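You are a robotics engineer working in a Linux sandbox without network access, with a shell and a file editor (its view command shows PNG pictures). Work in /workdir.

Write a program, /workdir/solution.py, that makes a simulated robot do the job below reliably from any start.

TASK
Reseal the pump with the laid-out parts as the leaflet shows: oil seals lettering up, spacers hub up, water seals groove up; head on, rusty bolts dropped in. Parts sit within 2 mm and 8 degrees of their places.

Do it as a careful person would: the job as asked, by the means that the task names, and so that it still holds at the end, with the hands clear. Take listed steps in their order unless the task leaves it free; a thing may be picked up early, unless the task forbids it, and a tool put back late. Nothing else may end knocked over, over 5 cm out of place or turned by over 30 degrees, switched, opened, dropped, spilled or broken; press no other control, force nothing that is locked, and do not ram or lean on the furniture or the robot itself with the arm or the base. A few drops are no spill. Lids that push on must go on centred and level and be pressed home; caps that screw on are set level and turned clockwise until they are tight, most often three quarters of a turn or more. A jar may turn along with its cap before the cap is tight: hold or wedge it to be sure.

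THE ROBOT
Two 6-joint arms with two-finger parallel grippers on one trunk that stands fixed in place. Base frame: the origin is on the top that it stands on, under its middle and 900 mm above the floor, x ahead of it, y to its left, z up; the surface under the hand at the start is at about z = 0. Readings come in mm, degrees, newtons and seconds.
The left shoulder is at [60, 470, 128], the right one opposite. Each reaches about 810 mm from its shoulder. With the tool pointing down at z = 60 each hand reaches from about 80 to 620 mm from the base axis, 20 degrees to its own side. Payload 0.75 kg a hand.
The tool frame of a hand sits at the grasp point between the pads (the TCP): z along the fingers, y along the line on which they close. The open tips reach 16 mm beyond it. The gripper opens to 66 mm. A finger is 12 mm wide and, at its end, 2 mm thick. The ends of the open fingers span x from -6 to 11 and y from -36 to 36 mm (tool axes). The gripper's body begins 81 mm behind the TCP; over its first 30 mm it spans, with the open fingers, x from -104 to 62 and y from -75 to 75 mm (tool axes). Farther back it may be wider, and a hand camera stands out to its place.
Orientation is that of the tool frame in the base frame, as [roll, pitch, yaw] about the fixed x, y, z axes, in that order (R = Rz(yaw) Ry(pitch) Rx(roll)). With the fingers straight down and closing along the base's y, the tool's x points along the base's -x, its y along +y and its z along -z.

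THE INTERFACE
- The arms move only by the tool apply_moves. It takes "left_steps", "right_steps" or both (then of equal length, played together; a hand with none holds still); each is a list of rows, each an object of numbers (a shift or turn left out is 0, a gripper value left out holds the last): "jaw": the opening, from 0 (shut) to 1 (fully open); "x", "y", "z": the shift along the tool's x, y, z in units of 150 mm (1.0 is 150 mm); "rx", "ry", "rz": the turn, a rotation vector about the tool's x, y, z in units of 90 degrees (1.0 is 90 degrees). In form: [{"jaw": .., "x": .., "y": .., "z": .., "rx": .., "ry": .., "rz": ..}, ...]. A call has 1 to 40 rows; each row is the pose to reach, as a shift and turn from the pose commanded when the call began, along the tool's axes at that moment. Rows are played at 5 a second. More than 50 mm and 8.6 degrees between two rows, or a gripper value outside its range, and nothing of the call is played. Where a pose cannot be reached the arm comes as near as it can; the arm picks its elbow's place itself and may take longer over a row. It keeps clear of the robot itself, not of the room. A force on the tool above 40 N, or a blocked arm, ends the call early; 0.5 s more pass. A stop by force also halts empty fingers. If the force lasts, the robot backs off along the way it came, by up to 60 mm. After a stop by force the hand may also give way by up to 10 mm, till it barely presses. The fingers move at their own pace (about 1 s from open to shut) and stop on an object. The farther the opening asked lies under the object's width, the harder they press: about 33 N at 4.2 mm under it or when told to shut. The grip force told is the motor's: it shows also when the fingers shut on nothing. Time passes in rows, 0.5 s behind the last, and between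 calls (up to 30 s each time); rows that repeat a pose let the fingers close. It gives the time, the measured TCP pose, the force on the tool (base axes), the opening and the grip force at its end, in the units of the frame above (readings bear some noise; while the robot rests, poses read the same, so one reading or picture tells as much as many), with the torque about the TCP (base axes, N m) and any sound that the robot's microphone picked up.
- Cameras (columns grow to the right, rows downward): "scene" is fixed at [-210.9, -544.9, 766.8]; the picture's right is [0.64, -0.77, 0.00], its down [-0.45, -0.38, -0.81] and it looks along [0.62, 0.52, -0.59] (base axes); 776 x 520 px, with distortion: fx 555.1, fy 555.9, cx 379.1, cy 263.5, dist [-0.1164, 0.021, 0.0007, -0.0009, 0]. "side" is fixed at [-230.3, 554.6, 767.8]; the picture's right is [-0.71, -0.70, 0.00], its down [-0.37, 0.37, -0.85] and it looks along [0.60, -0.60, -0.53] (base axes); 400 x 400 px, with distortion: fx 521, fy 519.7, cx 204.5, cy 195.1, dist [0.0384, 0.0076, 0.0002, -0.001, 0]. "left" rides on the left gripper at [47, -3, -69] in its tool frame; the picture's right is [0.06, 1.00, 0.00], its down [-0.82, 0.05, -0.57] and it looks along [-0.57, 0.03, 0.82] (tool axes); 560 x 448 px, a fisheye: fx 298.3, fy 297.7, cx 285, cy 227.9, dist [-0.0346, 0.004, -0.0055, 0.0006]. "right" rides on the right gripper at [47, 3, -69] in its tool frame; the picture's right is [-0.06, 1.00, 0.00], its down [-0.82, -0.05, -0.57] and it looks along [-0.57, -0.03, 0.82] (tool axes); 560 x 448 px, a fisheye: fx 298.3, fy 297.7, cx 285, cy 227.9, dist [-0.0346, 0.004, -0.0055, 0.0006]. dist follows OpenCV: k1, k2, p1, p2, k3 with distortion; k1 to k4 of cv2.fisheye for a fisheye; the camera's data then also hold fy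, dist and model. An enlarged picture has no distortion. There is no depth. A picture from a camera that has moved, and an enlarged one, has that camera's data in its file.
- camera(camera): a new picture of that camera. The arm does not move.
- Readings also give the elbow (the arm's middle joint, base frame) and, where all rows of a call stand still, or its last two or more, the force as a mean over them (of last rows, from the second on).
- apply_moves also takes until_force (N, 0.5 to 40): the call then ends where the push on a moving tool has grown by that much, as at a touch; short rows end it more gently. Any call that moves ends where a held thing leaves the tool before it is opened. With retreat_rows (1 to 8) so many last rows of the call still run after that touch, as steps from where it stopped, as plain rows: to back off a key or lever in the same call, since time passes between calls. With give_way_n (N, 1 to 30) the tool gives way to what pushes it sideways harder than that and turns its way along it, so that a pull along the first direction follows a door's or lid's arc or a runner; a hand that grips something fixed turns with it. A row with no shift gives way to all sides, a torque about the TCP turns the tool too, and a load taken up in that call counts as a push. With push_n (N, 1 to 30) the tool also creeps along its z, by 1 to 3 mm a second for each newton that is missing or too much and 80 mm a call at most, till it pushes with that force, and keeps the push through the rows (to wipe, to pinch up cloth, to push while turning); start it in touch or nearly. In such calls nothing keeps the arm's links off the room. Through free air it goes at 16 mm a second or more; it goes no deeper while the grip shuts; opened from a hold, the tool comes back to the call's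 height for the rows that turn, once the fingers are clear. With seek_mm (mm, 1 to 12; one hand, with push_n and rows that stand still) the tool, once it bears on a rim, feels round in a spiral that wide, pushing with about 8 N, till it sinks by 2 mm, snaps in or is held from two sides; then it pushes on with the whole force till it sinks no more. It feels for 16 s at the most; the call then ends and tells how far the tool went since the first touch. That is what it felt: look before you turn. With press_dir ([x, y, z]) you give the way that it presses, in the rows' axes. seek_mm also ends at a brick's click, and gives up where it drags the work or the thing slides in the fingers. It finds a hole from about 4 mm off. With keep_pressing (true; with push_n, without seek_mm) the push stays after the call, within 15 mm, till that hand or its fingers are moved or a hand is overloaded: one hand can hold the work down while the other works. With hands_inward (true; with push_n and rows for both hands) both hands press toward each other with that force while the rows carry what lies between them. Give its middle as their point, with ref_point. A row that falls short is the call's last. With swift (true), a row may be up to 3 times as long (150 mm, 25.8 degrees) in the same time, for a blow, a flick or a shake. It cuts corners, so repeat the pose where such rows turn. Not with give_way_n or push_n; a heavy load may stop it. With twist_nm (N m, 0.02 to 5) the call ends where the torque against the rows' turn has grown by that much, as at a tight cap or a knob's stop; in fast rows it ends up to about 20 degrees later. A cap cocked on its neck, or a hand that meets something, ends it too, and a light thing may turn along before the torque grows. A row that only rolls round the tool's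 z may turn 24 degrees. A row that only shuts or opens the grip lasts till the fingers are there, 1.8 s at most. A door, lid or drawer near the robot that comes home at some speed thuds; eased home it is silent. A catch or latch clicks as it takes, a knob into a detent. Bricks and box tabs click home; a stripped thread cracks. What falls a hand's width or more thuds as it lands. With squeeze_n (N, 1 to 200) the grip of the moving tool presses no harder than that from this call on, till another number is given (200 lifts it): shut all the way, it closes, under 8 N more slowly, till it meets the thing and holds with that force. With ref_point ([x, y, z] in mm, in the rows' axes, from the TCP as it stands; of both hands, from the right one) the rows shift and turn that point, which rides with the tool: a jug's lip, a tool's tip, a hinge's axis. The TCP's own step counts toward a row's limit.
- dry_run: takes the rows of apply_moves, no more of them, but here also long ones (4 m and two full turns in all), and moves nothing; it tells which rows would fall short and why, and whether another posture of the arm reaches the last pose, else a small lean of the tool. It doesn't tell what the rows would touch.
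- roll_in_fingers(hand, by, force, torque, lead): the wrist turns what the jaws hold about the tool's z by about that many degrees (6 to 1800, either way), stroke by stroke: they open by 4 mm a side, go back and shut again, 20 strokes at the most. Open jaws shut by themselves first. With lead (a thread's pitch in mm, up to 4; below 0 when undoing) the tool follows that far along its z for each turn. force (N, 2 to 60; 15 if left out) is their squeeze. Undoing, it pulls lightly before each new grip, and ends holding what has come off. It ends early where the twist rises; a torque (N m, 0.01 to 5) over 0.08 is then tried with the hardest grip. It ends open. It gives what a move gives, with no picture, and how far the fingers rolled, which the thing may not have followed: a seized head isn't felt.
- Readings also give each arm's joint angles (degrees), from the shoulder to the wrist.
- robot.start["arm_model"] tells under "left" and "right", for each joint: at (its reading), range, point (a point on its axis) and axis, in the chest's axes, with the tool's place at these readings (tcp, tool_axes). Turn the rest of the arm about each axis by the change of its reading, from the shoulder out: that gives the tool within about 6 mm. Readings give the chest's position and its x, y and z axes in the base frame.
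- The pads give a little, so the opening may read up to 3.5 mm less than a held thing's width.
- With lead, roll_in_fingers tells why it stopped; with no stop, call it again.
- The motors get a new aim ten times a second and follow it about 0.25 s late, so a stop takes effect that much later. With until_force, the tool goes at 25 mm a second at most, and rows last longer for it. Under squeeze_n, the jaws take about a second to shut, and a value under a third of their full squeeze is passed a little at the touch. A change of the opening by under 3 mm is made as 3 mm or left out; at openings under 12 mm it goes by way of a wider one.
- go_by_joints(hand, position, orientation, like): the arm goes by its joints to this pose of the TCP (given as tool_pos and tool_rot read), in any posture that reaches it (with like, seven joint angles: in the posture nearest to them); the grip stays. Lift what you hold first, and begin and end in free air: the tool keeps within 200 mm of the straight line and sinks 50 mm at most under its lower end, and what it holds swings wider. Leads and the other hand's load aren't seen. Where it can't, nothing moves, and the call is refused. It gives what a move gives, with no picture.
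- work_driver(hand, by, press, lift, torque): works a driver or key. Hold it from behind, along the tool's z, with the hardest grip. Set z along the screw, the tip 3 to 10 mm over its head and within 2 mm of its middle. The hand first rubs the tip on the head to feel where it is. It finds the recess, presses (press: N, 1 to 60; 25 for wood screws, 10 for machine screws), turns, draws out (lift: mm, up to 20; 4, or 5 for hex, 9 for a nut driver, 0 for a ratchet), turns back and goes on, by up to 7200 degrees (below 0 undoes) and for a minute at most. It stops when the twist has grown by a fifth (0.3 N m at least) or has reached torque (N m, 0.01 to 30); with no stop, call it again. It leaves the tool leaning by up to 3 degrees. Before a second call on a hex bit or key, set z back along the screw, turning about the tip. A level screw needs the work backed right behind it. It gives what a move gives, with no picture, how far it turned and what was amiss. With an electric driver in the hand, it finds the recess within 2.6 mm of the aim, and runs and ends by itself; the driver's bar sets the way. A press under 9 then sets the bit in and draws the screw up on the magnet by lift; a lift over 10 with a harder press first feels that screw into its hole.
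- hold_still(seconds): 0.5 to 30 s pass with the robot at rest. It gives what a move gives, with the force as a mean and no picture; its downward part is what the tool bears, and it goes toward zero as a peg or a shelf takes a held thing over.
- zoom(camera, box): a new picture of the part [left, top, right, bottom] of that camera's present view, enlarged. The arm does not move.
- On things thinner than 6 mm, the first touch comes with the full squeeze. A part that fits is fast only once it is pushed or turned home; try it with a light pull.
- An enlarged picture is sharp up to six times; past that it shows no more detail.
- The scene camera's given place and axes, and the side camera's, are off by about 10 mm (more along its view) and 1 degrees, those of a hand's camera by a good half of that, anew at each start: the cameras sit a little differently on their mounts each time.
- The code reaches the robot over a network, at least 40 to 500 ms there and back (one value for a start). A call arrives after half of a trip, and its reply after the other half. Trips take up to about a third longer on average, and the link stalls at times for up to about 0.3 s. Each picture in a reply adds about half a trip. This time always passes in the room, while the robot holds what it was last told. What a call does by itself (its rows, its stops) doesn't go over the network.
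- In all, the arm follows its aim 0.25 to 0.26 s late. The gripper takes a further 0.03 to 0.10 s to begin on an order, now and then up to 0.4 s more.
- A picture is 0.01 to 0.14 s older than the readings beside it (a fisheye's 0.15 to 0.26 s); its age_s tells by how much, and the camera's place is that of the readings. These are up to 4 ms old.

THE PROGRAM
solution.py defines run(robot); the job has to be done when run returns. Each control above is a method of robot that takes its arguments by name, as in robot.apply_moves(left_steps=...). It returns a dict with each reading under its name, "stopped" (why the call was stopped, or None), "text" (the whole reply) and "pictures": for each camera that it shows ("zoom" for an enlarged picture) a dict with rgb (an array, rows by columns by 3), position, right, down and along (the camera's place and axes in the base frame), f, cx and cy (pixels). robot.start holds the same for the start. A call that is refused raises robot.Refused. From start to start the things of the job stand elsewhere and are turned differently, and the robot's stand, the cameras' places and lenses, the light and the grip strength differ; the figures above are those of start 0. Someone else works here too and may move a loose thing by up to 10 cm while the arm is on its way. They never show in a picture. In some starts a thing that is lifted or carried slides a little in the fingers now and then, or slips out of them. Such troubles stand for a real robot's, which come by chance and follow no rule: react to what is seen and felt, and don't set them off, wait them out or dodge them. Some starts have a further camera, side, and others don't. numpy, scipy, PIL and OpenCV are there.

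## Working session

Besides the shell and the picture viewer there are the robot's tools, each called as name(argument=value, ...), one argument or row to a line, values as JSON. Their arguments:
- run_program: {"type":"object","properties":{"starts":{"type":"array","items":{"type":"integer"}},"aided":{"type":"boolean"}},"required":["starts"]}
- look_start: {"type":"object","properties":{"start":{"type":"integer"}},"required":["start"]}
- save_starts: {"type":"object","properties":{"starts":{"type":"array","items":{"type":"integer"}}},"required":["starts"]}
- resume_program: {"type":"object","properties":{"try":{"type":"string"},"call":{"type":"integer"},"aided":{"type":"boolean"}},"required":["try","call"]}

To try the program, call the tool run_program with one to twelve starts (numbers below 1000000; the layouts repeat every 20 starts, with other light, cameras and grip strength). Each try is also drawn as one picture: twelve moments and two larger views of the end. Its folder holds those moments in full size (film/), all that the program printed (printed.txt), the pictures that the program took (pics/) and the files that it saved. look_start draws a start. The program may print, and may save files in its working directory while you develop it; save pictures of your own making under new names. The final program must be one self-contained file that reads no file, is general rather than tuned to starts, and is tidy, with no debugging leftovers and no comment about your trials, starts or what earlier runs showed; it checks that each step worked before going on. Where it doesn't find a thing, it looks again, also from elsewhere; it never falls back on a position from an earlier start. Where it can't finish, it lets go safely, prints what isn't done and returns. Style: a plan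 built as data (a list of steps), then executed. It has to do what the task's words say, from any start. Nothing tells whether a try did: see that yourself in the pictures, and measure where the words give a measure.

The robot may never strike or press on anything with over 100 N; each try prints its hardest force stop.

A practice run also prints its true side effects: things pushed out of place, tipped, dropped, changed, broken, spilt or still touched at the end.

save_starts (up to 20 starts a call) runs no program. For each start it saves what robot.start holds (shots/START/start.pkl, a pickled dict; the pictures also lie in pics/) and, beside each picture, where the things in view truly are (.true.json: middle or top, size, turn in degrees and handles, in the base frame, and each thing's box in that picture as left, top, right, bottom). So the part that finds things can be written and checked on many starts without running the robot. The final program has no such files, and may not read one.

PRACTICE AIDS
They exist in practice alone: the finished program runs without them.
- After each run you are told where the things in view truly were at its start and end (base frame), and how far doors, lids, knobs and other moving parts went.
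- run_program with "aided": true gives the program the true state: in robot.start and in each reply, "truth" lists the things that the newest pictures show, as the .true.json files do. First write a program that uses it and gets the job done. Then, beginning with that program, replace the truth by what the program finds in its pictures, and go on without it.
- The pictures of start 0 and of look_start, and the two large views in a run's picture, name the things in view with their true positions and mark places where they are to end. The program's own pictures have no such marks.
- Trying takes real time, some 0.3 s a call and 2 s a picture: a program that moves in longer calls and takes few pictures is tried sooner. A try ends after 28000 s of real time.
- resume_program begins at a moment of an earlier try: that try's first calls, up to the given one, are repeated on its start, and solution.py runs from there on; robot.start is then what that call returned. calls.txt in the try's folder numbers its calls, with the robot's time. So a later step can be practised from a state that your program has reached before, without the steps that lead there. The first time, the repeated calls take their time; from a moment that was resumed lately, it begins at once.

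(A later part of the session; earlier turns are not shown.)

View /workdir/runs/041_start80/film.png

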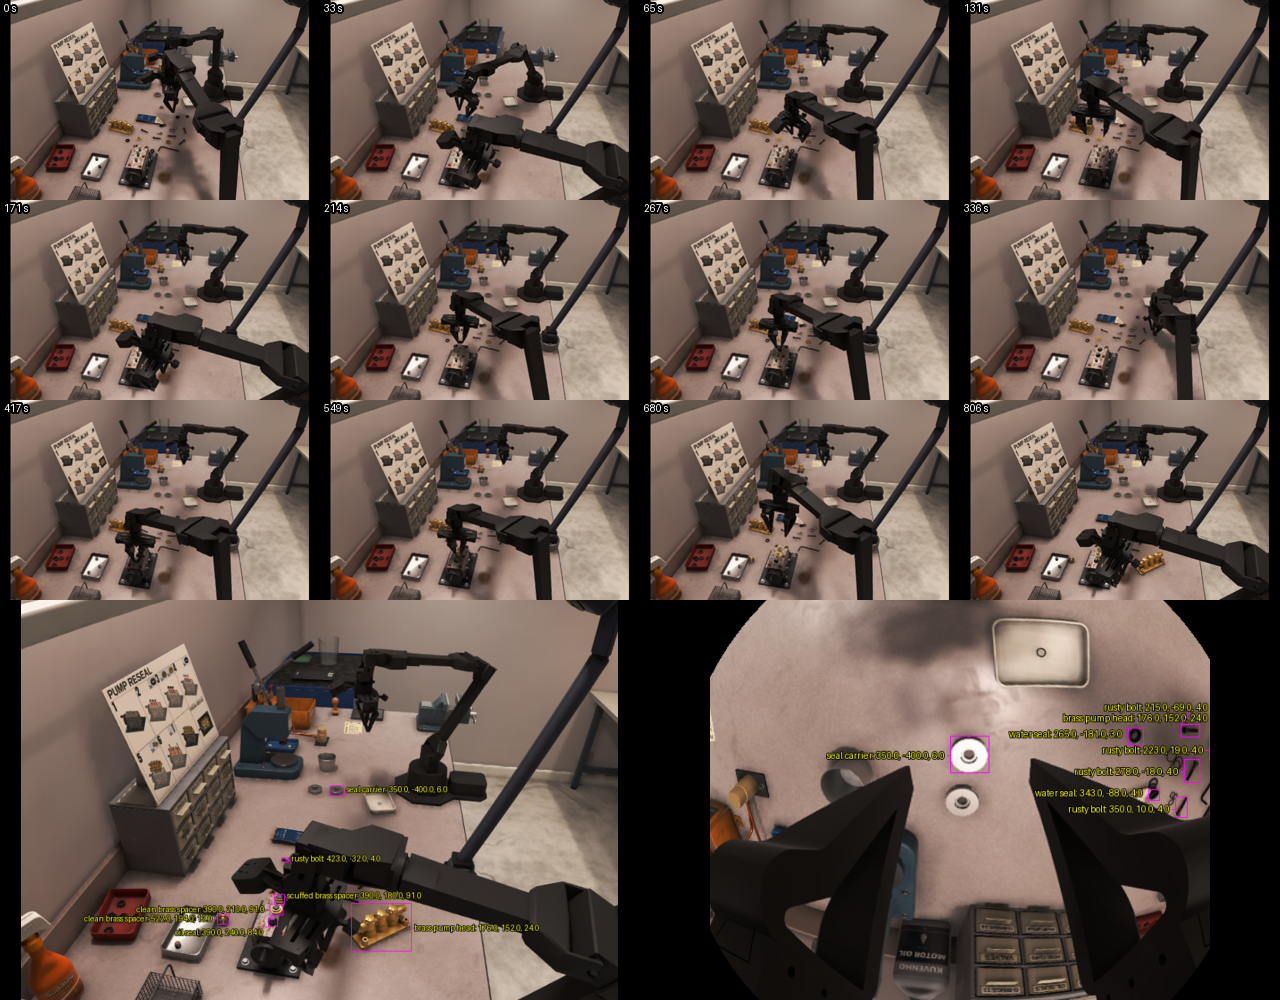

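```bash
cd /workdir; sed -n '/STEP head on the pump/,/STEP bolt in boss 1/p' runs/041_start82/out.txt | cut -c1-170 | grep -v "set down\|round tower\|took head\|lifted" | head -70; cat dev/src/j_head.py
```

```text
[438] === STEP head on the pump t 898 real 1359
[440] head [547.69 -22.77   1.96] [-2.81 -1.27  0.5 ] 59.50 0.66 24.00 [0.96 0.43 1.00 0.31 0.00 0.47 0.96]
[440] RESULT head [ 156.56 -231.75  -83.18] [ 0.01  0.09 59.48]
[440] hop left 26 -32 140 [ 50.29  48.84  60.26 -31.65  29.3   40.98]
[452] STOPPED stopped in row 1 (left hand): the held thing left the tool; the commanded pose is now the measured one
[460] head [565.49 -21.     1.82] [ 3.03 18.2  -0.14] -126.58 0.23 2.52 [0.16 0.00 0.00 0.00 0.00 0.41 0.20]
[462] head [562.03 -24.72   2.71] [-0.43 14.48  0.75] -127.40 0.28 0.64 [0.67 0.00 0.00 0.00 0.00 0.27 0.24]
[462] LOST the head is not where it stood
[503] spacers []
[503] stock [[oil seal [391.08 208.63  87.71]] [oil seal [391.22 237.9   86.88]] [oil seal [391.21 177.71  86.91]] [clean spacer [390.81 207.81  92.61]] [scuffed spacer [
[505] head [548.55 -25.08   4.31] [ 0.05 -1.58  2.84] 50.10 0.96 48.00 [1.00 1.00 1.00 1.00 1.00 0.91 0.96]
[505] RESULT head [ 157.42 -234.06  -80.83] [-0.41 -0.07 50.08]
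[505] hop left 26 -36 160 [ 47.85  47.64  62.32 -15.44  24.02  18.54]
[517] STOPPED stopped in row 32 (left hand): the held thing left the tool; the commanded pose is now the measured one
[519] swung [319.71  62.31  59.25] [ 74.5   46.34  54.96 -44.09 106.96 126.9 ] [2.40 -7.70 -4.30] 0.00
[524] head [566.99 -21.9    4.14] [18.44  3.18 -0.16] 49.67 0.03 1.50 [0.00 0.00 0.00 0.00 0.03 0.06 0.01]
[526] head [566.89 -21.66   4.12] [18.34  3.43 -0.18] 49.43 0.04 2.13 [0.02 0.00 0.02 0.00 0.04 0.07 0.01]
[526] LOST the head is not where it stood
[568] spacers []
[568] stock [[oil seal [391.08 208.63  87.71]] [oil seal [391.22 237.9   86.88]] [oil seal [391.21 177.71  86.91]] [clean spacer [390.81 207.81  92.61]] [scuffed spacer [
[570] head [341.97  54.21   2.18] [-2.53 -2.29  0.71] 135.62 0.64 14.51 [0.21 1.00 0.25 0.67 0.33 0.70 0.77]
[570] RESULT head [ -49.13 -154.68  -83.11] [  0.01   0.1  135.59]
[570] hop left 26 -28 -80 [ 49.21  33.33  77.91  17.75  69.25 -91.41]
[576] STOPPED stopped in row 7 (left hand): the held thing left the tool; the commanded pose is now the measured one
[583] head [350.52  40.22   1.89] [  8.55 -13.98  -0.28] 128.21 0.96 44.18 [1.00 1.00 1.00 1.00 1.00 0.99 0.83]
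[583] RESULT head [ -40.58 -168.66  -83.37] [ -0.01   0.06 128.18]
[583] hop right 26 16 50 [60.19 37.74 70.3   0.21 51.73 22.74]
[590] STOPPED stopped in row 9 (right hand): the held thing left the tool; the commanded pose is now the measured one
[597] head [351.65  47.51   2.51] [1.13 7.29 0.62] 124.61 0.98 44.16 [1.00 1.00 1.00 1.00 1.00 0.98 0.96]
[597] RESULT head [ -39.44 -161.37  -82.77] [ -0.09   0.11 124.59]
[597] hop left 26 -16 50 [ 68.61  41.44  67.63 -35.22  81.02 112.34]
[607] STOPPED stopped in row 2 (left hand): the held thing left the tool; the commanded pose is now the measured one
[609] swung [364.52  38.24  51.98] [ 68.64  40.28  60.61 -37.22  86.56 109.4 ] [2.20 -5.30 -4.10] 0.00
[614] head [356.17  40.35   2.13] [ 4.52 -7.16 -0.38] 129.99 0.98 43.65 [1.00 1.00 1.00 1.00 1.00 0.97 0.96]
[614] RESULT head [ -34.93 -168.54  -83.14] [ -0.1    0.06 129.96]
[614] hop left 26 -28 -70 [ 46.42  37.2   72.94  24.9   71.34 -94.76]
[625] swung [151.31  42.01  30.7 ] [  74.25   37.52   66.8     6.99  100.28 -156.15] [3.20 -7.50 -14.30] 25.00
[629] NO CLEAR WAY left [151.5   43.23  73.54] [152.92  50.93 122.27]
[632] head [152.49  43.52   0.95] [ 0.42  1.43 -1.18] 28.36 0.98 44.86 [1.00 1.00 1.00 1.00 1.00 0.99 0.95]
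[632] RESULT head [-238.61 -165.27  -84.35] [-0.12 -0.03 28.33]
[634] seat [ 0.31 -0.14 -0.46] [ 0.01 -0.   -0.09] 0.93 [1.00 0.88 1.00 0.80 1.00]
[636] head [152.82  43.47   0.96] [ 0.33 -0.06  0.01] 28.37 0.99 36.78 [1.00 1.00 1.00 1.00 1.00 0.99 0.97]
[647] plug 18.10 [10.62  3.8  48.87] [-0.36 -1.71 54.43] 1336.50
[649] head in hand [-0.83  0.65  0.5 ] [-0.04  0.38 -1.3 ] 0.70 18.00 1343.10
[649] over pump 0 0 [ 0.91  1.12 42.56] [-0.07  0.06 -0.98] [17.20 -12.70 -9.30]
[650] aligned [ 1.03  0.79 26.54] 1345.40
[651] came to [0.02 1.19 8.16] 1348.10
[652] head in hand [-0.44 -0.21  0.18] [-0.36  0.59 -0.1 ] 0.76 18.00 1348.10
[652] over pump 0 0 [-0.19  0.97  8.45] [-0.38  0.05 -0.05] [-9.70 9.30 -4.00]
[653] came to [-2.27 -0.54  1.89] 1353.80
[655] head in hand [ 0.67 -0.13 -1.56] [-0.08 -0.12 -0.76] 0.73 17.90 1355.70
[655] over pump 0 0 [-0.32 -0.05  0.36] [-0.03  0.68 -0.7 ] [-10.90 9.10 -3.20]
[660] head [391.28 208.34  84.48] [ 0.48 -0.28 -0.91] -0.88 0.99 45.48 [1.00 1.00 1.00 1.00 1.00 0.99 0.99]
[660] RESULT head [ 0.26 -0.44 -1.04] [-0.07 -0.   -0.91]
[660] === STEP bolt in boss 1 t 1363 real 2195
# ---------------------------------------------------------------- fitting the head

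HEAD_WEIGHT = 11.0
TOWER_GRIP, CARRYING_GRIP = 39.0, 37.5  # the levels at which the fingers take a tower
TOWER_WIDTH, PLUG_WIDTH = 26.0, 18.0
PLUG_FOOT = 48.0  # the level at which the flats of a tower's plug begin
STRONG_GRIP = 30.0  # N; in a weaker grip the round tower slides through the fingers
# Where the head is aimed on the pump, try after try: mm aside, degrees of twist.
HEAD_SEARCH = [(0, 0), (0, 0), (0, 0), (1.6, 0), (-1.6, 0), (0, 1.3), (0, -1.3), (3, 0), (-3, 0)]
SHOULDER_TORQUE = 11.6  # N m with which the shoulder still lifts
PLATE = np.array([(x, y, 0) for x in np.linspace(-29, 29, 5) for y in np.linspace(-66, 66, 10)])


def tower_grasp(side, lean, askew=0.0, roll=0.0, level=TOWER_GRIP):
    """The tool's pose in the head's frame; the fingers close across the head's width."""
    return pose_at(level * UP, TIP - 5 * UP, rot_z(side) @ turn((roll, 0, 0)) @ attitude(askew, lean))


def closes_on_tower(grasp):
    """Whether the fingers stay clear of the outer towers when they hold the middle one."""
    points = grasp(finger_points(TOWER_WIDTH + 0.4))
    outer = radial(np.abs(points) - (0, 30, 0))
    return not ((outer < np.where(points[:, 2] < 47, 13, 11)) & (points[:, 2] < HEAD_HEIGHT + 2)).any()


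def holds_tower(arm):
    return -3 < arm.jaw - TOWER_WIDTH < 7


def is_empty(arm):
    return arm.jaw < 10


def is_on_pump(part):
    return part.pose.p[2] > PUMP_HEIGHT / 2


def shoulder_torque(arm, pose):
    """What the arm's own weight and the head's ask of the shoulder."""
    elbow, wrist, tool = arm.kin.frames(arm.kin.inverse(pose))
    weights = 20.6 * (elbow - arm.kin.shoulder) + 12.5 * (wrist - elbow) + 4.35 * (tool.p - wrist)
    out = rot_z(heading(wrist - arm.kin.shoulder))[:, 0]
    return (weights + 10.3 * (tool(TIP) - arm.kin.shoulder)) @ out / 1000


def swung(arm, pose, rise, waist, twist):
    """A tool's pose after the elbow has raised the wrist, the waist has turned and the hand has swung round the wrist."""
    elbow, wrist, _ = arm.kin.frames(arm.kin.inverse(pose))
    z = wrist[2] - elbow[2] + rise
    wrist = elbow + unit((wrist - elbow) * [1, 1, 0]) * math.sqrt(arm.kin.fore ** 2 - z ** 2) + z * UP
    wrist = arm.kin.shoulder + rot_z(waist) @ (wrist - arm.kin.shoulder)
    return pose_at(wrist, -arm.kin.hand * UP, rot_z(waist + twist) @ pose.rot)


class HeadFitter(RingFitter):
    """Brings the head within the shoulder's strength and sets it on the pump."""

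    def find_head(self, part, arms=None):
        """Look at the head from above; gives whether its fifth boss was made out."""
        best = None
        for slant in (8, 30):
            arm = self.view(part.pose((HEAD_HEIGHT + 4) * UP), 150, arms, slant=slant)
            fit, lead = see_head(arm.zoom(part.pose(HOLES + BOSS_HEIGHT * UP), 26), part.pose, 16)
            note("head", fit.pose.p, fit.pose.p - part.pose.p, heading(fit.pose.rot[:, 0]), fit.share, lead, [fit.share_of(k) for k in range(7)])
            if best is None or fit.share > best[0].share:
                best = fit, lead
            if fit.share > 0.6 and lead > 12:
                break
        if best[0].share < (0.42 if is_on_pump(part) else 0.55):
            raise Lost("the head is not where it stood")
        part.pose = best[0].pose
        return best[1] > 12

    def carrying_grasp(self, part):
        """A grasp in which the left arm can lift the head and set it on the pump; None if there is none."""
        arm, clearance, options = self.left, Clearance(self.bench, 42, part), []
        for side, lean in product((-90, 90), range(-20, 16, 5)):
            grasp = tower_grasp(side, lean, level=CARRYING_GRIP)
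            poses = [part.pose @ grasp, self.pump @ grasp]
            poses += [poses[0].shifted((self.pump.p[2] + 50 - part.pose.p[2]) * UP), poses[1].shifted(40 * UP)]
            cost = sum(arm.strain(arm.joints(pose)) for pose in poses) / 2 + 0.3 * abs(lean + 5)
            if cost < math.inf and max(shoulder_torque(arm, pose) for pose in poses) < SHOULDER_TORQUE:
                options.append((cost, grasp))
        best = cheapest(options, lambda option: 0.0 if is_on_pump(part) else clearance.cost(part.pose @ option[1]))

    def hops(self, part):
        """Arms, grasps, and turns of waist and hand that bring the head to a free spot nearer by, with their costs."""
        room, clearance, home = self.bench.room(part), Clearance(self.bench, 42, part), self.left.kin.shoulder
        turns = np.array(list(product(range(-60, 61, 4), range(-160, 161, 10))))
        by_waist, by_both = (np.array([rot_z(waist + k * twist).T for waist, twist in turns]) for k in (0, 1))
        options = []
        for side, lean, askew, roll in product((-90, 90), range(-54, -11, 7), (-7, 0, 7), (-8, 0, 8)):
            grasp = tower_grasp(side, lean, askew, roll)
            pose = part.pose @ grasp
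            if not closes_on_tower(grasp) or clearance.cost(pose) > 0:
                continue
            for arm in self.arms:
                q = arm.joints(pose)
                if arm.margin(q) < 3 or q[ELBOW] < 36:
                    continue
                wrist = pose(-arm.kin.hand * UP)
                plate = (((wrist - arm.kin.shoulder) @ by_waist)[:, None] + (part.pose(PLATE) - wrist) @ by_both
                         + arm.kin.shoulder)
                reach, gap = radial(plate.mean(1) - home), self.bench.under(room, plate).min(1)
                cost = (np.maximum(0, reach - 400) * 0.3 + np.maximum(0, 16 - gap) * 2 + np.abs(turns) @ (0.1, 0.04)
                        + 1.5 * max(0, 66 - q[ELBOW]) + 0.2 * abs(lean) + 0.5 * abs(askew) + 0.9 * abs(roll))
                nearer = reach < radial(part.pose.p - home) - 30
                options += [(cost[k], arm, grasp, *turns[k]) for k in np.flatnonzero(nearer & (gap > 7))]
        return sorted(options, key=lambda option: option[0])

    def plan_hop(self, part):
        """The arm, the grasp, the rise and the turns of the best hop whose way is clear."""
        clearance = Clearance(self.bench, 42, part)
        for _, arm, grasp, waist, twist in self.hops(part):
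            start, load = part.pose @ grasp, grasp.inv()(PLATE)
            end = swung(arm, start, 0, waist, twist)
            if arm.margin(arm.joints(end)) < 6 or clearance.cost(end) > 0:
                continue
            for rise in (26, 38, 52):
                path = [swung(arm, start, rise, waist * t, twist * t) for t in np.linspace(0, 1, 24)]
                joints = np.array([q for q in map(arm.joints, path) if arm.margin(q) > 3])
                if len(joints) < len(path) or np.abs(np.diff(joints, axis=0)).max() > 25:
                    break
                if clearance.passes(path, load):
                    return arm, grasp, rise, waist, twist
        raise Failed("there is no way to bring the head nearer")

    def close_on_tower(self, part, arm, grasp):
        goal = part.pose @ grasp
        self.go(arm, arm.true_pose(arm.above(goal, 32)), 44)
        arm.follow([(arm.above(goal, 8), 6, False)])
        arm.align(TIP, goal(TIP), 1.0, 4)
        arm.lower(TIP, goal(TIP)[2], urges=1)
        note("round tower", (goal.inv() @ arm.true_pose())(TIP) - TIP)
        wrist = arm.true_pose()(-arm.kin.hand * UP)
        arm.align(TIP, wrist + unit(goal(TIP) - wrist) * norm(arm.true_pose()(TIP) - wrist), 1.3, 3)
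        arm.relax()
        arm.grip(0)
        part.hold = arm.true_pose().inv() @ part.pose
        note("took head", arm.hand, arm.jaw, (goal.inv() @ arm.true_pose())(TIP) - TIP, arm.reading[arm.hand + "_gripper_force"], arm.reading["time"])
        if not holds_tower(arm):
            self.let_go_of_head(part, arm)
            raise Lost("the head is not in the fingers")

    def close_on_plug(self, part, arm):
        """Move the fingers up from the tower to the flats of its plug."""
        for level in part.pose.p[2] + PLUG_FOOT + vec(0, 2, 4):
            arm.grip(TOWER_WIDTH + 8)
            lowest = min(finger_points(PLUG_WIDTH), key=lambda point: arm.true_pose()(point)[2])
            arm.rise(level + 4 - arm.true_pose()(lowest)[2], 5)
            arm.align(TIP - 5 * UP, np.r_[part.pose.p[:2], level + 6], 1.3, 3)
            arm.lower(lowest, level)
            arm.relax()
            arm.grip(0)
            note("plug", arm.jaw, part.pose.inv()(arm.true_pose()(lowest)), part.pose.inv()(arm.true_pose()(TIP - 5 * UP)), arm.reading["time"])
            if arm.jaw < PLUG_WIDTH + 2.5:
                break
        part.hold = arm.true_pose().inv() @ part.pose

    def set_head_back(self, part, arm):
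        """Set the head down where it was taken, if it is still in the fingers."""
        if not is_empty(arm):
            there = part.pose @ part.hold.inv()
            if radial(there.p - arm.true_pose().p) > 15:
                self.go(arm, there.shifted(45 * UP), load=part.hold(PLATE - 20 * UP), pace=18)
            arm.move(there.shifted(4 * UP), pace=3, rest=2)
        pose = part.pose
        self.let_go_of_head(part, arm)
        part.pose = pose

    def let_go_of_head(self, part, arm):
        arm.load = 0.0
        arm.relax()
        pose = arm.true_pose() @ part.hold
        part.pose, part.hold = Pose(pose.p, rot_z(heading(pose.rot[:, 0]))), None
        arm.grip(44)
        arm.rise(36)

    def hop(self, part):
        """Far out the shoulder cannot lift the head, but it can hold still while the other joints move it."""
        arm, grasp, rise, waist, twist = self.plan_hop(part)
        note("hop", arm.hand, rise, waist, twist, arm.joints(part.pose @ grasp))
        self.close_on_tower(part, arm, grasp)
        start, level, arm.load = arm.true_pose(), part.pose.p[2], HEAD_WEIGHT

        def height():
            return (arm.true_pose() @ part.hold).p[2] - level

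        for _ in range(8):
            if not holds_tower(arm):
                break
            if height() < rise - 5:
                arm.move(swung(arm, arm.true_pose(), rise - height() + 1, 0, 0), pace=5, rest=2)
                note("lifted", height(), arm.q, arm.reading[arm.hand + "_ft_force"], arm.jaw)
                continue
            arm.relax()
            here = arm.true_pose()
            wrists = [pose(-arm.kin.hand * UP) - arm.kin.shoulder for pose in (start, here)]
            waist_left = waist - wrap(heading(wrists[1]) - heading(wrists[0]))
            twist_left = wrap(waist + twist - waist_left - turn_of(here.rot @ start.rot.T)[2])
            count = 3 + int(max(abs(waist_left + twist_left) / 3.5, abs(twist_left) / 3.5, abs(waist_left)))
            eased = (1 - np.cos(np.linspace(0, math.pi, count)[1:])) / 2
            stopped = arm.move(*[swung(arm, here, 0, waist_left * t, twist_left * t) for t in eased], rest=2)
            note("swung", (arm.true_pose() @ part.hold).p, arm.q, arm.reading[arm.hand + "_ft_force"], arm.jaw)
            if not stopped:
                break
        if is_empty(arm):
            return self.set_head_back(part, arm)
        for _ in range(8):
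            before = height()
            arm.rise(-before - 5, 4, rest=2)
            note("set down", height(), arm.q, arm.reading[arm.hand + "_ft_force"], arm.jaw, arm.reading["time"])
            if not 3 < height() < before - 3:
                break
        self.let_go_of_head(part, arm)
        part.pose.p[2] = level

    def sight_pump(self, grasp):
        """The pump as seen from the posture in which the head will be set on it, so that the arm's errors cancel."""
        self.go(self.left, (self.pump @ grasp).shifted(5 * UP), 50)
        fit = Fit([self.left.zoom(self.pump(HOLES), 12)], partial(pump_outline, plungers=()), self.pump,
                  (1, 1, 1, 0.1, 0.1, 0.3), reaches=(8, 6, 4, 3), least=0.03)
        note("seat", fit.pose.p - self.pump.p, turn_of(self.pump.rot.T @ fit.pose.rot), fit.share, [fit.share_of(k) for k in range(5)])
        return fit.pose if fit.share > 0.4 else self.pump

    def see_head_in_hand(self, part):
        """Measure how the head sits in the left hand; gives its pose."""
        arm = self.left
        picture = arm.zoom((arm.true_pose() @ part.hold)(HOLES + BOSS_HEIGHT * UP), 14)
        fit = see_held_head(picture, part.hold)
        note("head in hand", (part.hold.inv() @ picture.tool.inv() @ fit.pose).p, turn_of((picture.tool @ part.hold).rot.T @ fit.pose.rot), fit.share, arm.jaw, arm.reading["time"])
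        if fit.share > 0.4:
            part.hold = picture.tool.inv() @ fit.pose
        return arm.true_pose() @ part.hold

    def land_head(self, part, seat):
        """Lower the head over the rings; where it rests on the spacers' flanges, rub it about till it sinks.

        In a weak grip it creeps down all the while it hangs, so it is looked at before each move.
        """
        arm, taken, across = self.left, part.hold.p, rot_z(heading(seat.p - self.left.kin.shoulder))[:, 1]
        for aside, twist in HEAD_SEARCH:
            if is_empty(arm):
                return
            head = self.see_head_in_hand(part)
            point, height = part.hold.p, head.p[2] - seat.p[2]
            note("over pump", aside, twist, (head.p - seat.p) @ rot_z(heading(across) - 90), turn_of(seat.rot.T @ head.rot), arm.reading["left_ft_force"])
            if height < 2:
                return
            if height > 12.5:
                crept = max(0.0, norm(point - taken) - 2.5)
                arm.follow([(arm.above(seat.shifted(5 * UP) @ part.hold.inv(), 20), 4, True)], rest=2)
                arm.align(point, seat(8 * UP), 0.8, 1 if crept > 2 else 4)
                note("aligned", (arm.true_pose()(point) - seat.p) @ rot_z(heading(across) - 90), arm.reading["time"])
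                arm.lower(point, seat.p[2] + 3.5 + 0.6 * crept, rest=2)
            else:
                spin = twist + wrap(heading(seat.rot[:, 0]) - heading(head.rot[:, 0]))
                arm.rub(point, seat.p + aside * across + (height - 4.5) * UP, spin, 4)
            note("came to", (arm.true_pose()(point) - seat.p) @ rot_z(heading(across) - 90), arm.reading["time"])
            if arm.true_pose()(point)[2] < seat.p[2] + 5.8:
                arm.lower(point, seat.p[2] - 5, 2, rest=2)

    def set_head_on(self, part, seat):
        """Set the head that is in the fingers on the pump and let go of it."""
        arm = self.left
        arm.load = HEAD_WEIGHT
        if is_on_pump(part):
            arm.rise(2, 2, rest=2)
        else:
            self.go(arm, seat.shifted(42 * UP) @ part.hold.inv(), load=part.hold(PLATE - 8 * UP), pace=18)
            if is_empty(arm):
                part.hold, arm.load = None, 0.0
                raise Lost("the head has slipped out of the fingers")
        self.land_head(part, seat)
        dropped = is_empty(arm)
        self.let_go_of_head(part, arm)
        if dropped:
            part.pose = seat.shifted(3 * UP)

    def fit_head(self, part, _):
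        seat = self.pump
        for _ in range(8):
            known = self.find_head(part, [self.left] if is_on_pump(part) else None)
            off = self.pump.inv() @ part.pose
            note("RESULT head", off.p, turn_of(off.rot))
            if radial(off.p) < 3 and abs(off.p[2]) < 2 and abs(heading(off.rot[:, 0])) < 4:
                return
            grasp = self.carrying_grasp(part) if known or is_on_pump(part) else None
            if grasp is None:
                self.hop(part)
                continue
            if not is_on_pump(part):
                seat = self.sight_pump(grasp)
                self.find_head(part)
            self.close_on_tower(part, self.left, grasp)
            if self.left.reading["left_gripper_force"] < STRONG_GRIP:
                self.close_on_plug(part, self.left)
            self.set_head_on(part, seat)
        raise Failed("the head does not sit on the pump")
```

```bash
cd /workdir; grep -H "left the tool" runs/0{2,3,4}*_start*/out.txt | cut -c1-70 | head -40; cat dev/src/g_stock.py dev/src/d_map.py
```

```text
runs/024_start12/out.txt:[114] STOPPED stopped in row 3 (left hand): t
runs/024_start16/out.txt:[414] STOPPED stopped in row 3 (left hand): t
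runs/026_start1/out.txt:[223] STOPPED stopped in row 8 (left hand): th
runs/026_start1/out.txt:[607] STOPPED stopped in row 1 (left hand): th
runs/026_start3/out.txt:[525] STOPPED stopped in row 1 (left hand): th
runs/026_start6/out.txt:[1023] STOPPED stopped in row 5 (left hand): t
runs/027_start24/out.txt:[320] STOPPED stopped in row 1 (left hand): t
runs/027_start24/out.txt:[356] STOPPED stopped in row 2 (right hand): 
runs/027_start24/out.txt:[371] STOPPED stopped in row 2 (left hand): t
runs/027_start25/out.txt:[231] STOPPED stopped in row 3 (left hand): t
runs/027_start25/out.txt:[330] STOPPED stopped in row 4 (right hand): 
runs/027_start25/out.txt:[342] STOPPED stopped in row 2 (left hand): t
runs/027_start27/out.txt:[180] STOPPED stopped in row 5 (left hand): t
runs/027_start27/out.txt:[436] STOPPED stopped in row 2 (left hand): t
runs/027_start27/out.txt:[448] STOPPED stopped in row 2 (left hand): t
runs/029_start28/out.txt:[737] STOPPED stopped in row 7 (left hand): t
runs/029_start28/out.txt:[858] STOPPED stopped in row 4 (left hand): t
runs/029_start29/out.txt:[327] STOPPED stopped in row 2 (left hand): t
runs/029_start29/out.txt:[417] STOPPED stopped in row 9 (left hand): t
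runs/029_start30/out.txt:[313] STOPPED stopped in row 4 (right hand): 
runs/029_start32/out.txt:[316] STOPPED stopped in row 4 (left hand): t
runs/029_start34/out.txt:[204] STOPPED stopped in row 7 (right hand): 
runs/029_start35/out.txt:[528] STOPPED stopped in row 5 (left hand): t
runs/029_start37/out.txt:[402] STOPPED stopped in row 3 (right hand): 
runs/029_start38/out.txt:[243] STOPPED stopped in row 2 (left hand): t
runs/029_start38/out.txt:[700] STOPPED stopped in row 2 (left hand): t
runs/029_start39/out.txt:[250] STOPPED stopped in row 4 (left hand): t
runs/029_start39/out.txt:[355] STOPPED stopped in row 2 (left hand): t
runs/029_start39/out.txt:[490] STOPPED stopped in row 4 (right hand): 
runs/029_start53/out.txt:[341] STOPPED stopped in row 2 (left hand): t
runs/029_start56/out.txt:[195] STOPPED stopped in row 5 (left hand): t
runs/029_start56/out.txt:[258] STOPPED stopped in row 2 (left hand): t
runs/030_start38/out.txt:[196] STOPPED stopped in row 2 (right hand): 
runs/030_start40/out.txt:[242] STOPPED stopped in row 7 (left hand): t
runs/030_start43/out.txt:[394] STOPPED stopped in row 4 (right hand): 
runs/030_start44/out.txt:[371] STOPPED stopped in row 2 (right hand): 
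runs/030_start46/out.txt:[204] STOPPED stopped in row 3 (right hand): 
runs/030_start46/out.txt:[512] STOPPED stopped in row 2 (left hand): t
runs/030_start46/out.txt:[679] STOPPED stopped in row 8 (left hand): t
runs/031_start41/out.txt:[332] STOPPED stopped in row 2 (left hand): t
# ---------------------------------------------------------------- taking stock

NO_LOAD = np.zeros((0, 3))
SPACERS = ("scuffed spacer", "clean spacer", "clean spacer")


def cheapest(options, surcharge=lambda option: 0.0):
    """Of tuples that begin with a cost, the cheapest with its surcharge added; None if all are infinite."""
    best = (math.inf,)
    for option in sorted(options, key=lambda option: option[0]):
        if option[0] >= best[0]:
            break
        cost = option[0] + surcharge(option)
        if cost < best[0]:
            best = (cost,) + option[1:]
    return best if best[0] < math.inf else None


class Workcell:
    """The two arms and what they know of the bench."""

    def __init__(self, robot):
        self.left, self.right = self.arms = [Arm(robot, hand) for hand in HANDS]
        self.left.other, self.right.other = self.right, self.left
        self.parts, self.bench, self.pump, self.active = [], None, None, None
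        self.level, self.surveys = 0.0, 0
        self.spacer_tops, self.bosses, self.bolt_views = {}, {}, {}

    # -- moving about

    def use(self, arm):
        """Get the other arm out of the way."""
        if self.active not in (None, arm):
            park(self.active)
        self.active = arm

    def go(self, arm, goal, jaw=None, load=NO_LOAD, pace=35.0):
        """Travel to a true pose, as low as the things on the way allow."""
        if arm.joints(goal) is None:
            raise Failed("%s is out of the %s arm's reach" % (np.round(goal.p), arm.hand))
        self.use(arm)
        clearance = Clearance(self.bench, max(arm.jaw, jaw or 0))
        for _ in range(3):
            for height in range(30, 270, 20):
                ends = arm.climb(arm.true_pose(), height, arm.q)[-1], arm.climb(goal, height)[-1]
                if clearance.passes([arm.true_pose(q) for q in arm.steps(*ends, 12, False)], load):
                    break
            if height >= 250: note("NO CLEAR WAY", arm.hand, arm.true_pose()(TIP), goal(TIP))
            stopped = arm.follow(arm.route(goal, height, pace), jaw)
            if not stopped or (stopped == OUT_OF_REACH and norm(arm.true_pose().p - goal.p) < 12):
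                return
        raise Failed("the %s arm was stopped on its way" % arm.hand)

    def view(self, point, distance, arms=None, yaws=range(-180, 180, 15), slant=18.0):
        """Bring a hand camera to look at a point from about this slant; gives the arm."""
        def blocked(option):
            _, arm, pose = option
            return 0.0 if clearance.passes([pose], NO_LOAD) and clearance.shows(pose(arm.mount.p), point) else math.inf

        clearance, options = Clearance(self.bench, OPEN), []
        for arm, yaw, lean, aim in product(arms or self.arms, yaws, range(-40, 21, 10), (TIP, TIP + 22 * EX)):
            sight = unit(aim - arm.mount.p)
            pose = pose_at(point, arm.mount.p + distance * sight, attitude(yaw, lean))
            q = arm.joints(pose)
            if q is not None:
                cost = arm.strain(q) + 0.6 * abs(angle_between(pose.rot @ sight, -UP) - slant)
                options.append((cost + 0.03 * np.abs(q - arm.q).max() + 8 * (arm is not self.active), arm, pose))
        best = cheapest(options, blocked)
        if best is None:
            if distance > 260:
                raise Failed("no hand can get a view of %s" % np.round(point))
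            return self.view(point, distance + 30, arms, yaws, slant)
        self.go(best[1], best[2], OPEN)
        return best[1]

    # -- the survey

    def survey(self):
        """Pictures of the whole bench; the first ones calibrate the arms, later ones come from elsewhere."""
        pictures = []
        if self.bench is None:
            for arm in self.arms:
                arm.take_command()
            self.active = self.left
        for arm in reversed(self.arms):
            self.use(arm)
            for pose in survey_poses(arm, self.surveys):
                if self.bench is None:
                    arm.travel(pose, 150)
                else:
                    while not Clearance(self.bench, OPEN).passes([pose], NO_LOAD):
                        pose = pose.shifted(20 * UP)
                    if arm.margin(arm.joints(pose)) < 3:
                        continue
                    self.go(arm, pose, OPEN)
                pictures.append(arm.look())
        self.surveys += 1
        if self.bench is None:
            calibrate(self.arms, pictures)
        return pictures

    def take_stock(self):
        """Survey the bench and make out the parts that are new or have moved."""
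        pictures = self.survey()
        chart = Map(pictures, self.level + 3)
        measured = self.pump is not None
        if not measured:
            middle, yaw, score = chart.pump()
            if score < 0.4:
                raise Lost("the pump was not found")
        pump = self.pump if measured else Pose(middle + PUMP_HEIGHT * UP, rot_z(yaw))
        before = [part for part in self.parts if not part.fitted]
        self.parts = [part for part in self.parts if part.fitted]
        for seen in self.candidates(chart, pump):
            same = [part for part in before if part.kind.endswith(seen.kind) and radial(part.middle - seen.middle) < 7]
            self.parts.append(same[0] if same else seen)
        self.name_spacers(pictures)
        earlier, self.bench = self.bench, Bench(chart, pump, self.parts)
        if not measured:
            self.measure_pump()
        self.name_seals(earlier)
        self.level_bench()
        self.bench = Bench(chart, self.pump, self.parts)
        note("stock", [(p.kind, p.middle) for p in self.parts])

    def candidates(self, chart, pump):
        """What the map shows of loose parts, clear of the pump and the head."""
        def loose(spot):
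            x, y, _ = pump.inv()(spot)
            return (abs(x) > 66 or not -97 < y < 140) and not any((np.abs(head.pose.inv()(spot))[:2] < (32, 68)).all()
                                                                  for head in heads)

        heads, table = [], self.level * UP
        middle, yaw, score = chart.head()
        if score > 0.45 and not self.count("head", fitted=True):
            heads.append(Part("head", Pose(middle + table, rot_z(yaw))))
        parts = list(heads)
        for kind, found, count in (("seal", chart.seals(), 9), ("spacer", chart.spacers(), 3), ("bolt", chart.bolts(), 5)):
            found = [spot for spot in found if loose(spot[0])]
            for spot in [spot for spot in found if spot[1] > 0.45 * found[0][1]][:count - self.count(kind, fitted=True)]:
                parts.append(Part(kind, resting(kind, spot[0] + table, spot[2] if kind == "bolt" else 0)))
        return parts

    def count(self, kind, fitted=None):
        return sum(part.kind.endswith(kind) and fitted in (None, part.fitted) for part in self.parts)

    def name_spacers(self, pictures):
        """Of the spacers without a name, the dullest is the scuffed one if that is missing."""
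        names = list(SPACERS)
        for part in self.parts:
            if part.kind in names:
                names.remove(part.kind)
        nameless = [(brassiness(pictures, part.pose.p), part) for part in self.parts if part.kind == "spacer"]
        note("spacers", [(b, p.pose.p) for b, p in nameless])
        if len(set(names)) == 1 or (len(nameless) == len(names) and not any(math.isnan(b) for b, _ in nameless)):
            for name, (_, part) in zip(names, sorted(nameless, key=lambda pair: pair[0])):
                part.kind = name

    def name_seals(self, earlier):
        """Look at the dark rings from close by, the likeliest first, till six seals are known.

        A ring that was not on the earlier map and shows the wrong face is a missing seal, fallen upside down.
        """
        fallen = []
        while self.count(" seal") < min(6, self.count("seal")):
            nameless = [part for part in self.parts if part.kind == "seal"]
            part = max(nameless[:6 - self.count(" seal")], key=lambda part: part.pose.p[1])
            fit, kind = see_seal(self.view(part.middle, 125).zoom(part.middle, 22), part.pose, 6)
            note("inspect", kind, part.pose.p, fit.pose.p, angle_between(fit.pose.rot[:, 2], UP), fit.share)
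            if kind and self.count(kind) < 3:
                part.kind, part.pose = kind, fit.pose
                continue
            self.parts.remove(part)
            if earlier and fit.share > 0.5 and not earlier.under(earlier.clutter, part.pose(5 * spokes(8))).any():
                fallen.append(part.pose)
        self.parts[:] = [part for part in self.parts if part.kind != "seal"]
        missing = [kind for kind in ("oil seal", "water seal") if self.count(kind) < 3]
        self.parts += [Part(kind, pose, upturned=True) for kind, pose in zip(missing, fallen)]

    def level_bench(self):
        """The seals, which were seen from close by, tell the level of the bench top."""
        levels = [part.pose.p[2] for part in self.parts if part.kind.endswith("seal") and not part.fitted]
        if len(levels) > 3:
            change = float(np.median(levels)) - self.level
            self.level += change
            for part in self.parts:
                if not part.fitted and not part.kind.endswith("seal"):
                    part.pose = part.pose.shifted(change * UP)

    def measure_pump(self):
        pictures, pump = [], self.bench.pump
        for yaw, slant, reach in ((-90, 17, 24), (-45, 27, 5)):
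            self.view(pump.p, 175, [self.left], [heading(pump.rot[:, 0]) + yaw], slant)
            pictures.append(self.left.zoom(pump(np.r_[HOLES, PLUNGERS]), reach + 5))
            fit = see_pump(pictures, pump, reach)
            pump = fit.pose
            note("pump", pump.p, heading(pump.rot[:, 0]), fit.share, [fit.share_of(k) for k in range(6)])
        if fit.share < 0.45:
            raise Lost("the pump's holes and plungers were not made out")
        self.pump = self.bench.pump = pump
        self.plungers = pump(PLUNGERS)
# ---------------------------------------------------------------- the map of the bench

def peaks(score, least, apart):
    """Indices of the local maxima of a score, the best first."""
    tops = np.argwhere((score == ndimage.maximum_filter(score, 5)) & (score > least))
    kept = []
    for top in tops[np.argsort(-score[tuple(tops.T)])][:400]:
        if all(norm(top - other) > apart for other in kept):
            kept.append(top)
    return kept


def shifted_image(image, offset):
    """The image's values at each pixel plus an offset (row, column)."""
    move = np.float32([[1, 0, -offset[1]], [0, 1, -offset[0]]])
    return cv2.warpAffine(image, move, image.shape[::-1], borderMode=cv2.BORDER_REPLICATE)


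def round_about(image, radius, rank):
    """Of 16 values on a circle round each pixel, the one of this rank."""
    values = np.array([shifted_image(image, radius * spoke) for spoke in spokes(16)])
    return np.partition(values, rank, axis=0)[rank]


def box_kernel(half_length, half_width, yaw, reach):
    x, y = np.mgrid[-reach:reach + 1, -reach:reach + 1]
    along, across = (np.dstack([x, y]) @ rot_z(yaw)[:2, :2]).transpose(2, 0, 1)
    return np.float32(np.clip(half_length + 0.5 - np.abs(along), 0, 1) * np.clip(half_width + 0.5 - np.abs(across), 0, 1))


class Map:
    """The bench top from above, a pixel a millimetre, as the median of hand-camera pictures."""

    LOW, HIGH = vec(70, -400), vec(680, 480)

    def __init__(self, pictures, z=3.0, low=LOW, high=HIGH):
        self.low = np.floor(low)
        x, y = np.mgrid[self.low[0]:high[0], self.low[1]:high[1]]
        grid = np.dstack([x, y, np.full_like(x, z)])
        layers = np.full((len(pictures),) + x.shape + (3,), np.inf, np.float16)
        self.views = np.zeros(x.shape, int)
        for layer, picture in zip(layers, pictures):
            uv, sight = picture.project(grid), grid - picture.camera.p
            seen = (picture.shows(uv) & (unit(sight)[..., 2] < -0.6)
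                    & (picture.sample(picture.arm.open_view, uv) > 0))
            if seen.sum() > 500:
                values = np.log(picture.sample(picture.rgb, uv)[seen] + 8.0)
                layer[seen] = values - np.median(values, 0)
                self.views += seen
        layers.sort(0)
        middle = [np.take_along_axis(layers, k[None, ..., None], 0)[0].astype(np.float32)
                  for k in (np.maximum(self.views - 1, 0) // 2, self.views // 2)]
        self.colour = np.nan_to_num(np.mean(middle, 0), posinf=0)
        self.dark = -self.colour.mean(2)
        self.yellow = cv2.GaussianBlur(self.colour[..., 1] - self.colour[..., 2], (0, 0), 1)

    def place(self, index):
        return np.r_[self.low + index, 0]

    def rings(self, image, wall, outside, least):
        score = round_about(image, wall, 3) - round_about(image, outside, 9)
        return [(self.place(i), score[tuple(i)]) for i in peaks(score, least, 14)]

    def seals(self):
        """Places and scores of what may be seals, the likeliest first."""
        return self.rings(cv2.GaussianBlur(self.dark, (0, 0), 0.8), 8.2, 13.5, 0.3)

    def spacers(self):
        return self.rings(self.yellow, 10.0, 17.0, 0.08)

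    def bolts(self):
        """Middles, scores and headings of short, dark, rusty bars."""
        dark = cv2.GaussianBlur(self.dark, (0, 0), 1.0)
        rust = cv2.GaussianBlur(self.colour[..., 0] - self.colour[..., 2], (0, 0), 1.0)
        best, way = np.zeros_like(dark), np.zeros_like(dark)
        for yaw in range(0, 180, 6):
            along, across = rot_z(yaw).T[:2]
            ridge = dark - np.maximum(shifted_image(dark, 8 * across), shifted_image(dark, -8 * across))
            line = np.sort([shifted_image(ridge, s * along) for s in np.linspace(-16, 16, 9)], 0)[:6].mean(0)
            beyond = np.maximum(*(np.minimum(shifted_image(ridge, 25 * s), shifted_image(ridge, 31 * s))
                                  for s in (along, -along)))
            red = np.mean([shifted_image(rust, s * along) for s in np.linspace(-16, 16, 9)], 0)
            score = (line - 0.7 * np.maximum(beyond, 0)) * np.clip(red / 0.12, 0, 1)
            way[score > best] = yaw
            best = np.maximum(best, score)
        return [(self.place(i), best[tuple(i)], self.thick_end(i, way[tuple(i)])) for i in peaks(best, 0.25, 18)]

    def thick_end(self, index, yaw):
        """Of a heading and its opposite, the one toward which a bar ends thicker."""
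        def thickness(way):
            flanks = [index + rot_z(way)[:2, :2] @ spot for spot in product(range(12, 22), (-5, -4, 4, 5))]
            return ndimage.map_coordinates(self.dark, np.transpose(flanks), order=1).sum()

        return max(yaw, yaw + 180, key=thickness)

    def rectangle(self, image, length, width, yaws):
        """Middle, heading and score of the rectangle that stands out most from what is round it."""
        small, best = cv2.resize(image, None, fx=0.5, fy=0.5, interpolation=cv2.INTER_AREA), (None, 0, 0)
        reach = int(math.hypot(length, width) / 4) + 8
        for yaw in yaws:
            inner, outer = (box_kernel(length / 4 + k, width / 4 + k, yaw, reach) for k in (0, 5))
            score = cv2.filter2D(small, -1, inner / inner.sum() - (outer - inner) / (outer - inner).sum(),
                                 borderType=cv2.BORDER_CONSTANT)
            top = np.unravel_index(score.argmax(), score.shape)
            if score[top] > best[2]:
                best = (self.place(2 * np.array(top) + 0.5), yaw, float(score[top]))
        return best

    def head(self):
        return self.rectangle(np.clip(self.yellow, 0, 0.3) / 0.3, 58, 132, range(-90, 90, 3))

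    def pump(self):
        return self.rectangle(np.clip(self.dark - 0.25, 0, 0.4) / 0.4, 130, 190, range(-30, 31, 3))

    def taken(self):
        """Where something other than the bare top shows; stains have no sharp edges."""
        smooth, window = cv2.GaussianBlur(self.colour, (0, 0), 1.0), np.ones((5, 5))
        edges = (cv2.dilate(smooth, window) - cv2.erode(smooth, window)).max(2) > 0.3
        edges &= ndimage.minimum_filter(self.views, 9) > 0
        odd = (np.ptp(smooth, axis=2) > 0.25) | (self.dark > 0.8) | (self.dark < -0.38)
        solid = ndimage.binary_propagation(edges, mask=edges | odd) | (self.views == 0)
        solid = ndimage.binary_fill_holes(ndimage.binary_closing(solid, iterations=2, border_value=1))
        return ndimage.binary_opening(ndimage.binary_erosion(solid, border_value=1), border_value=1)
```

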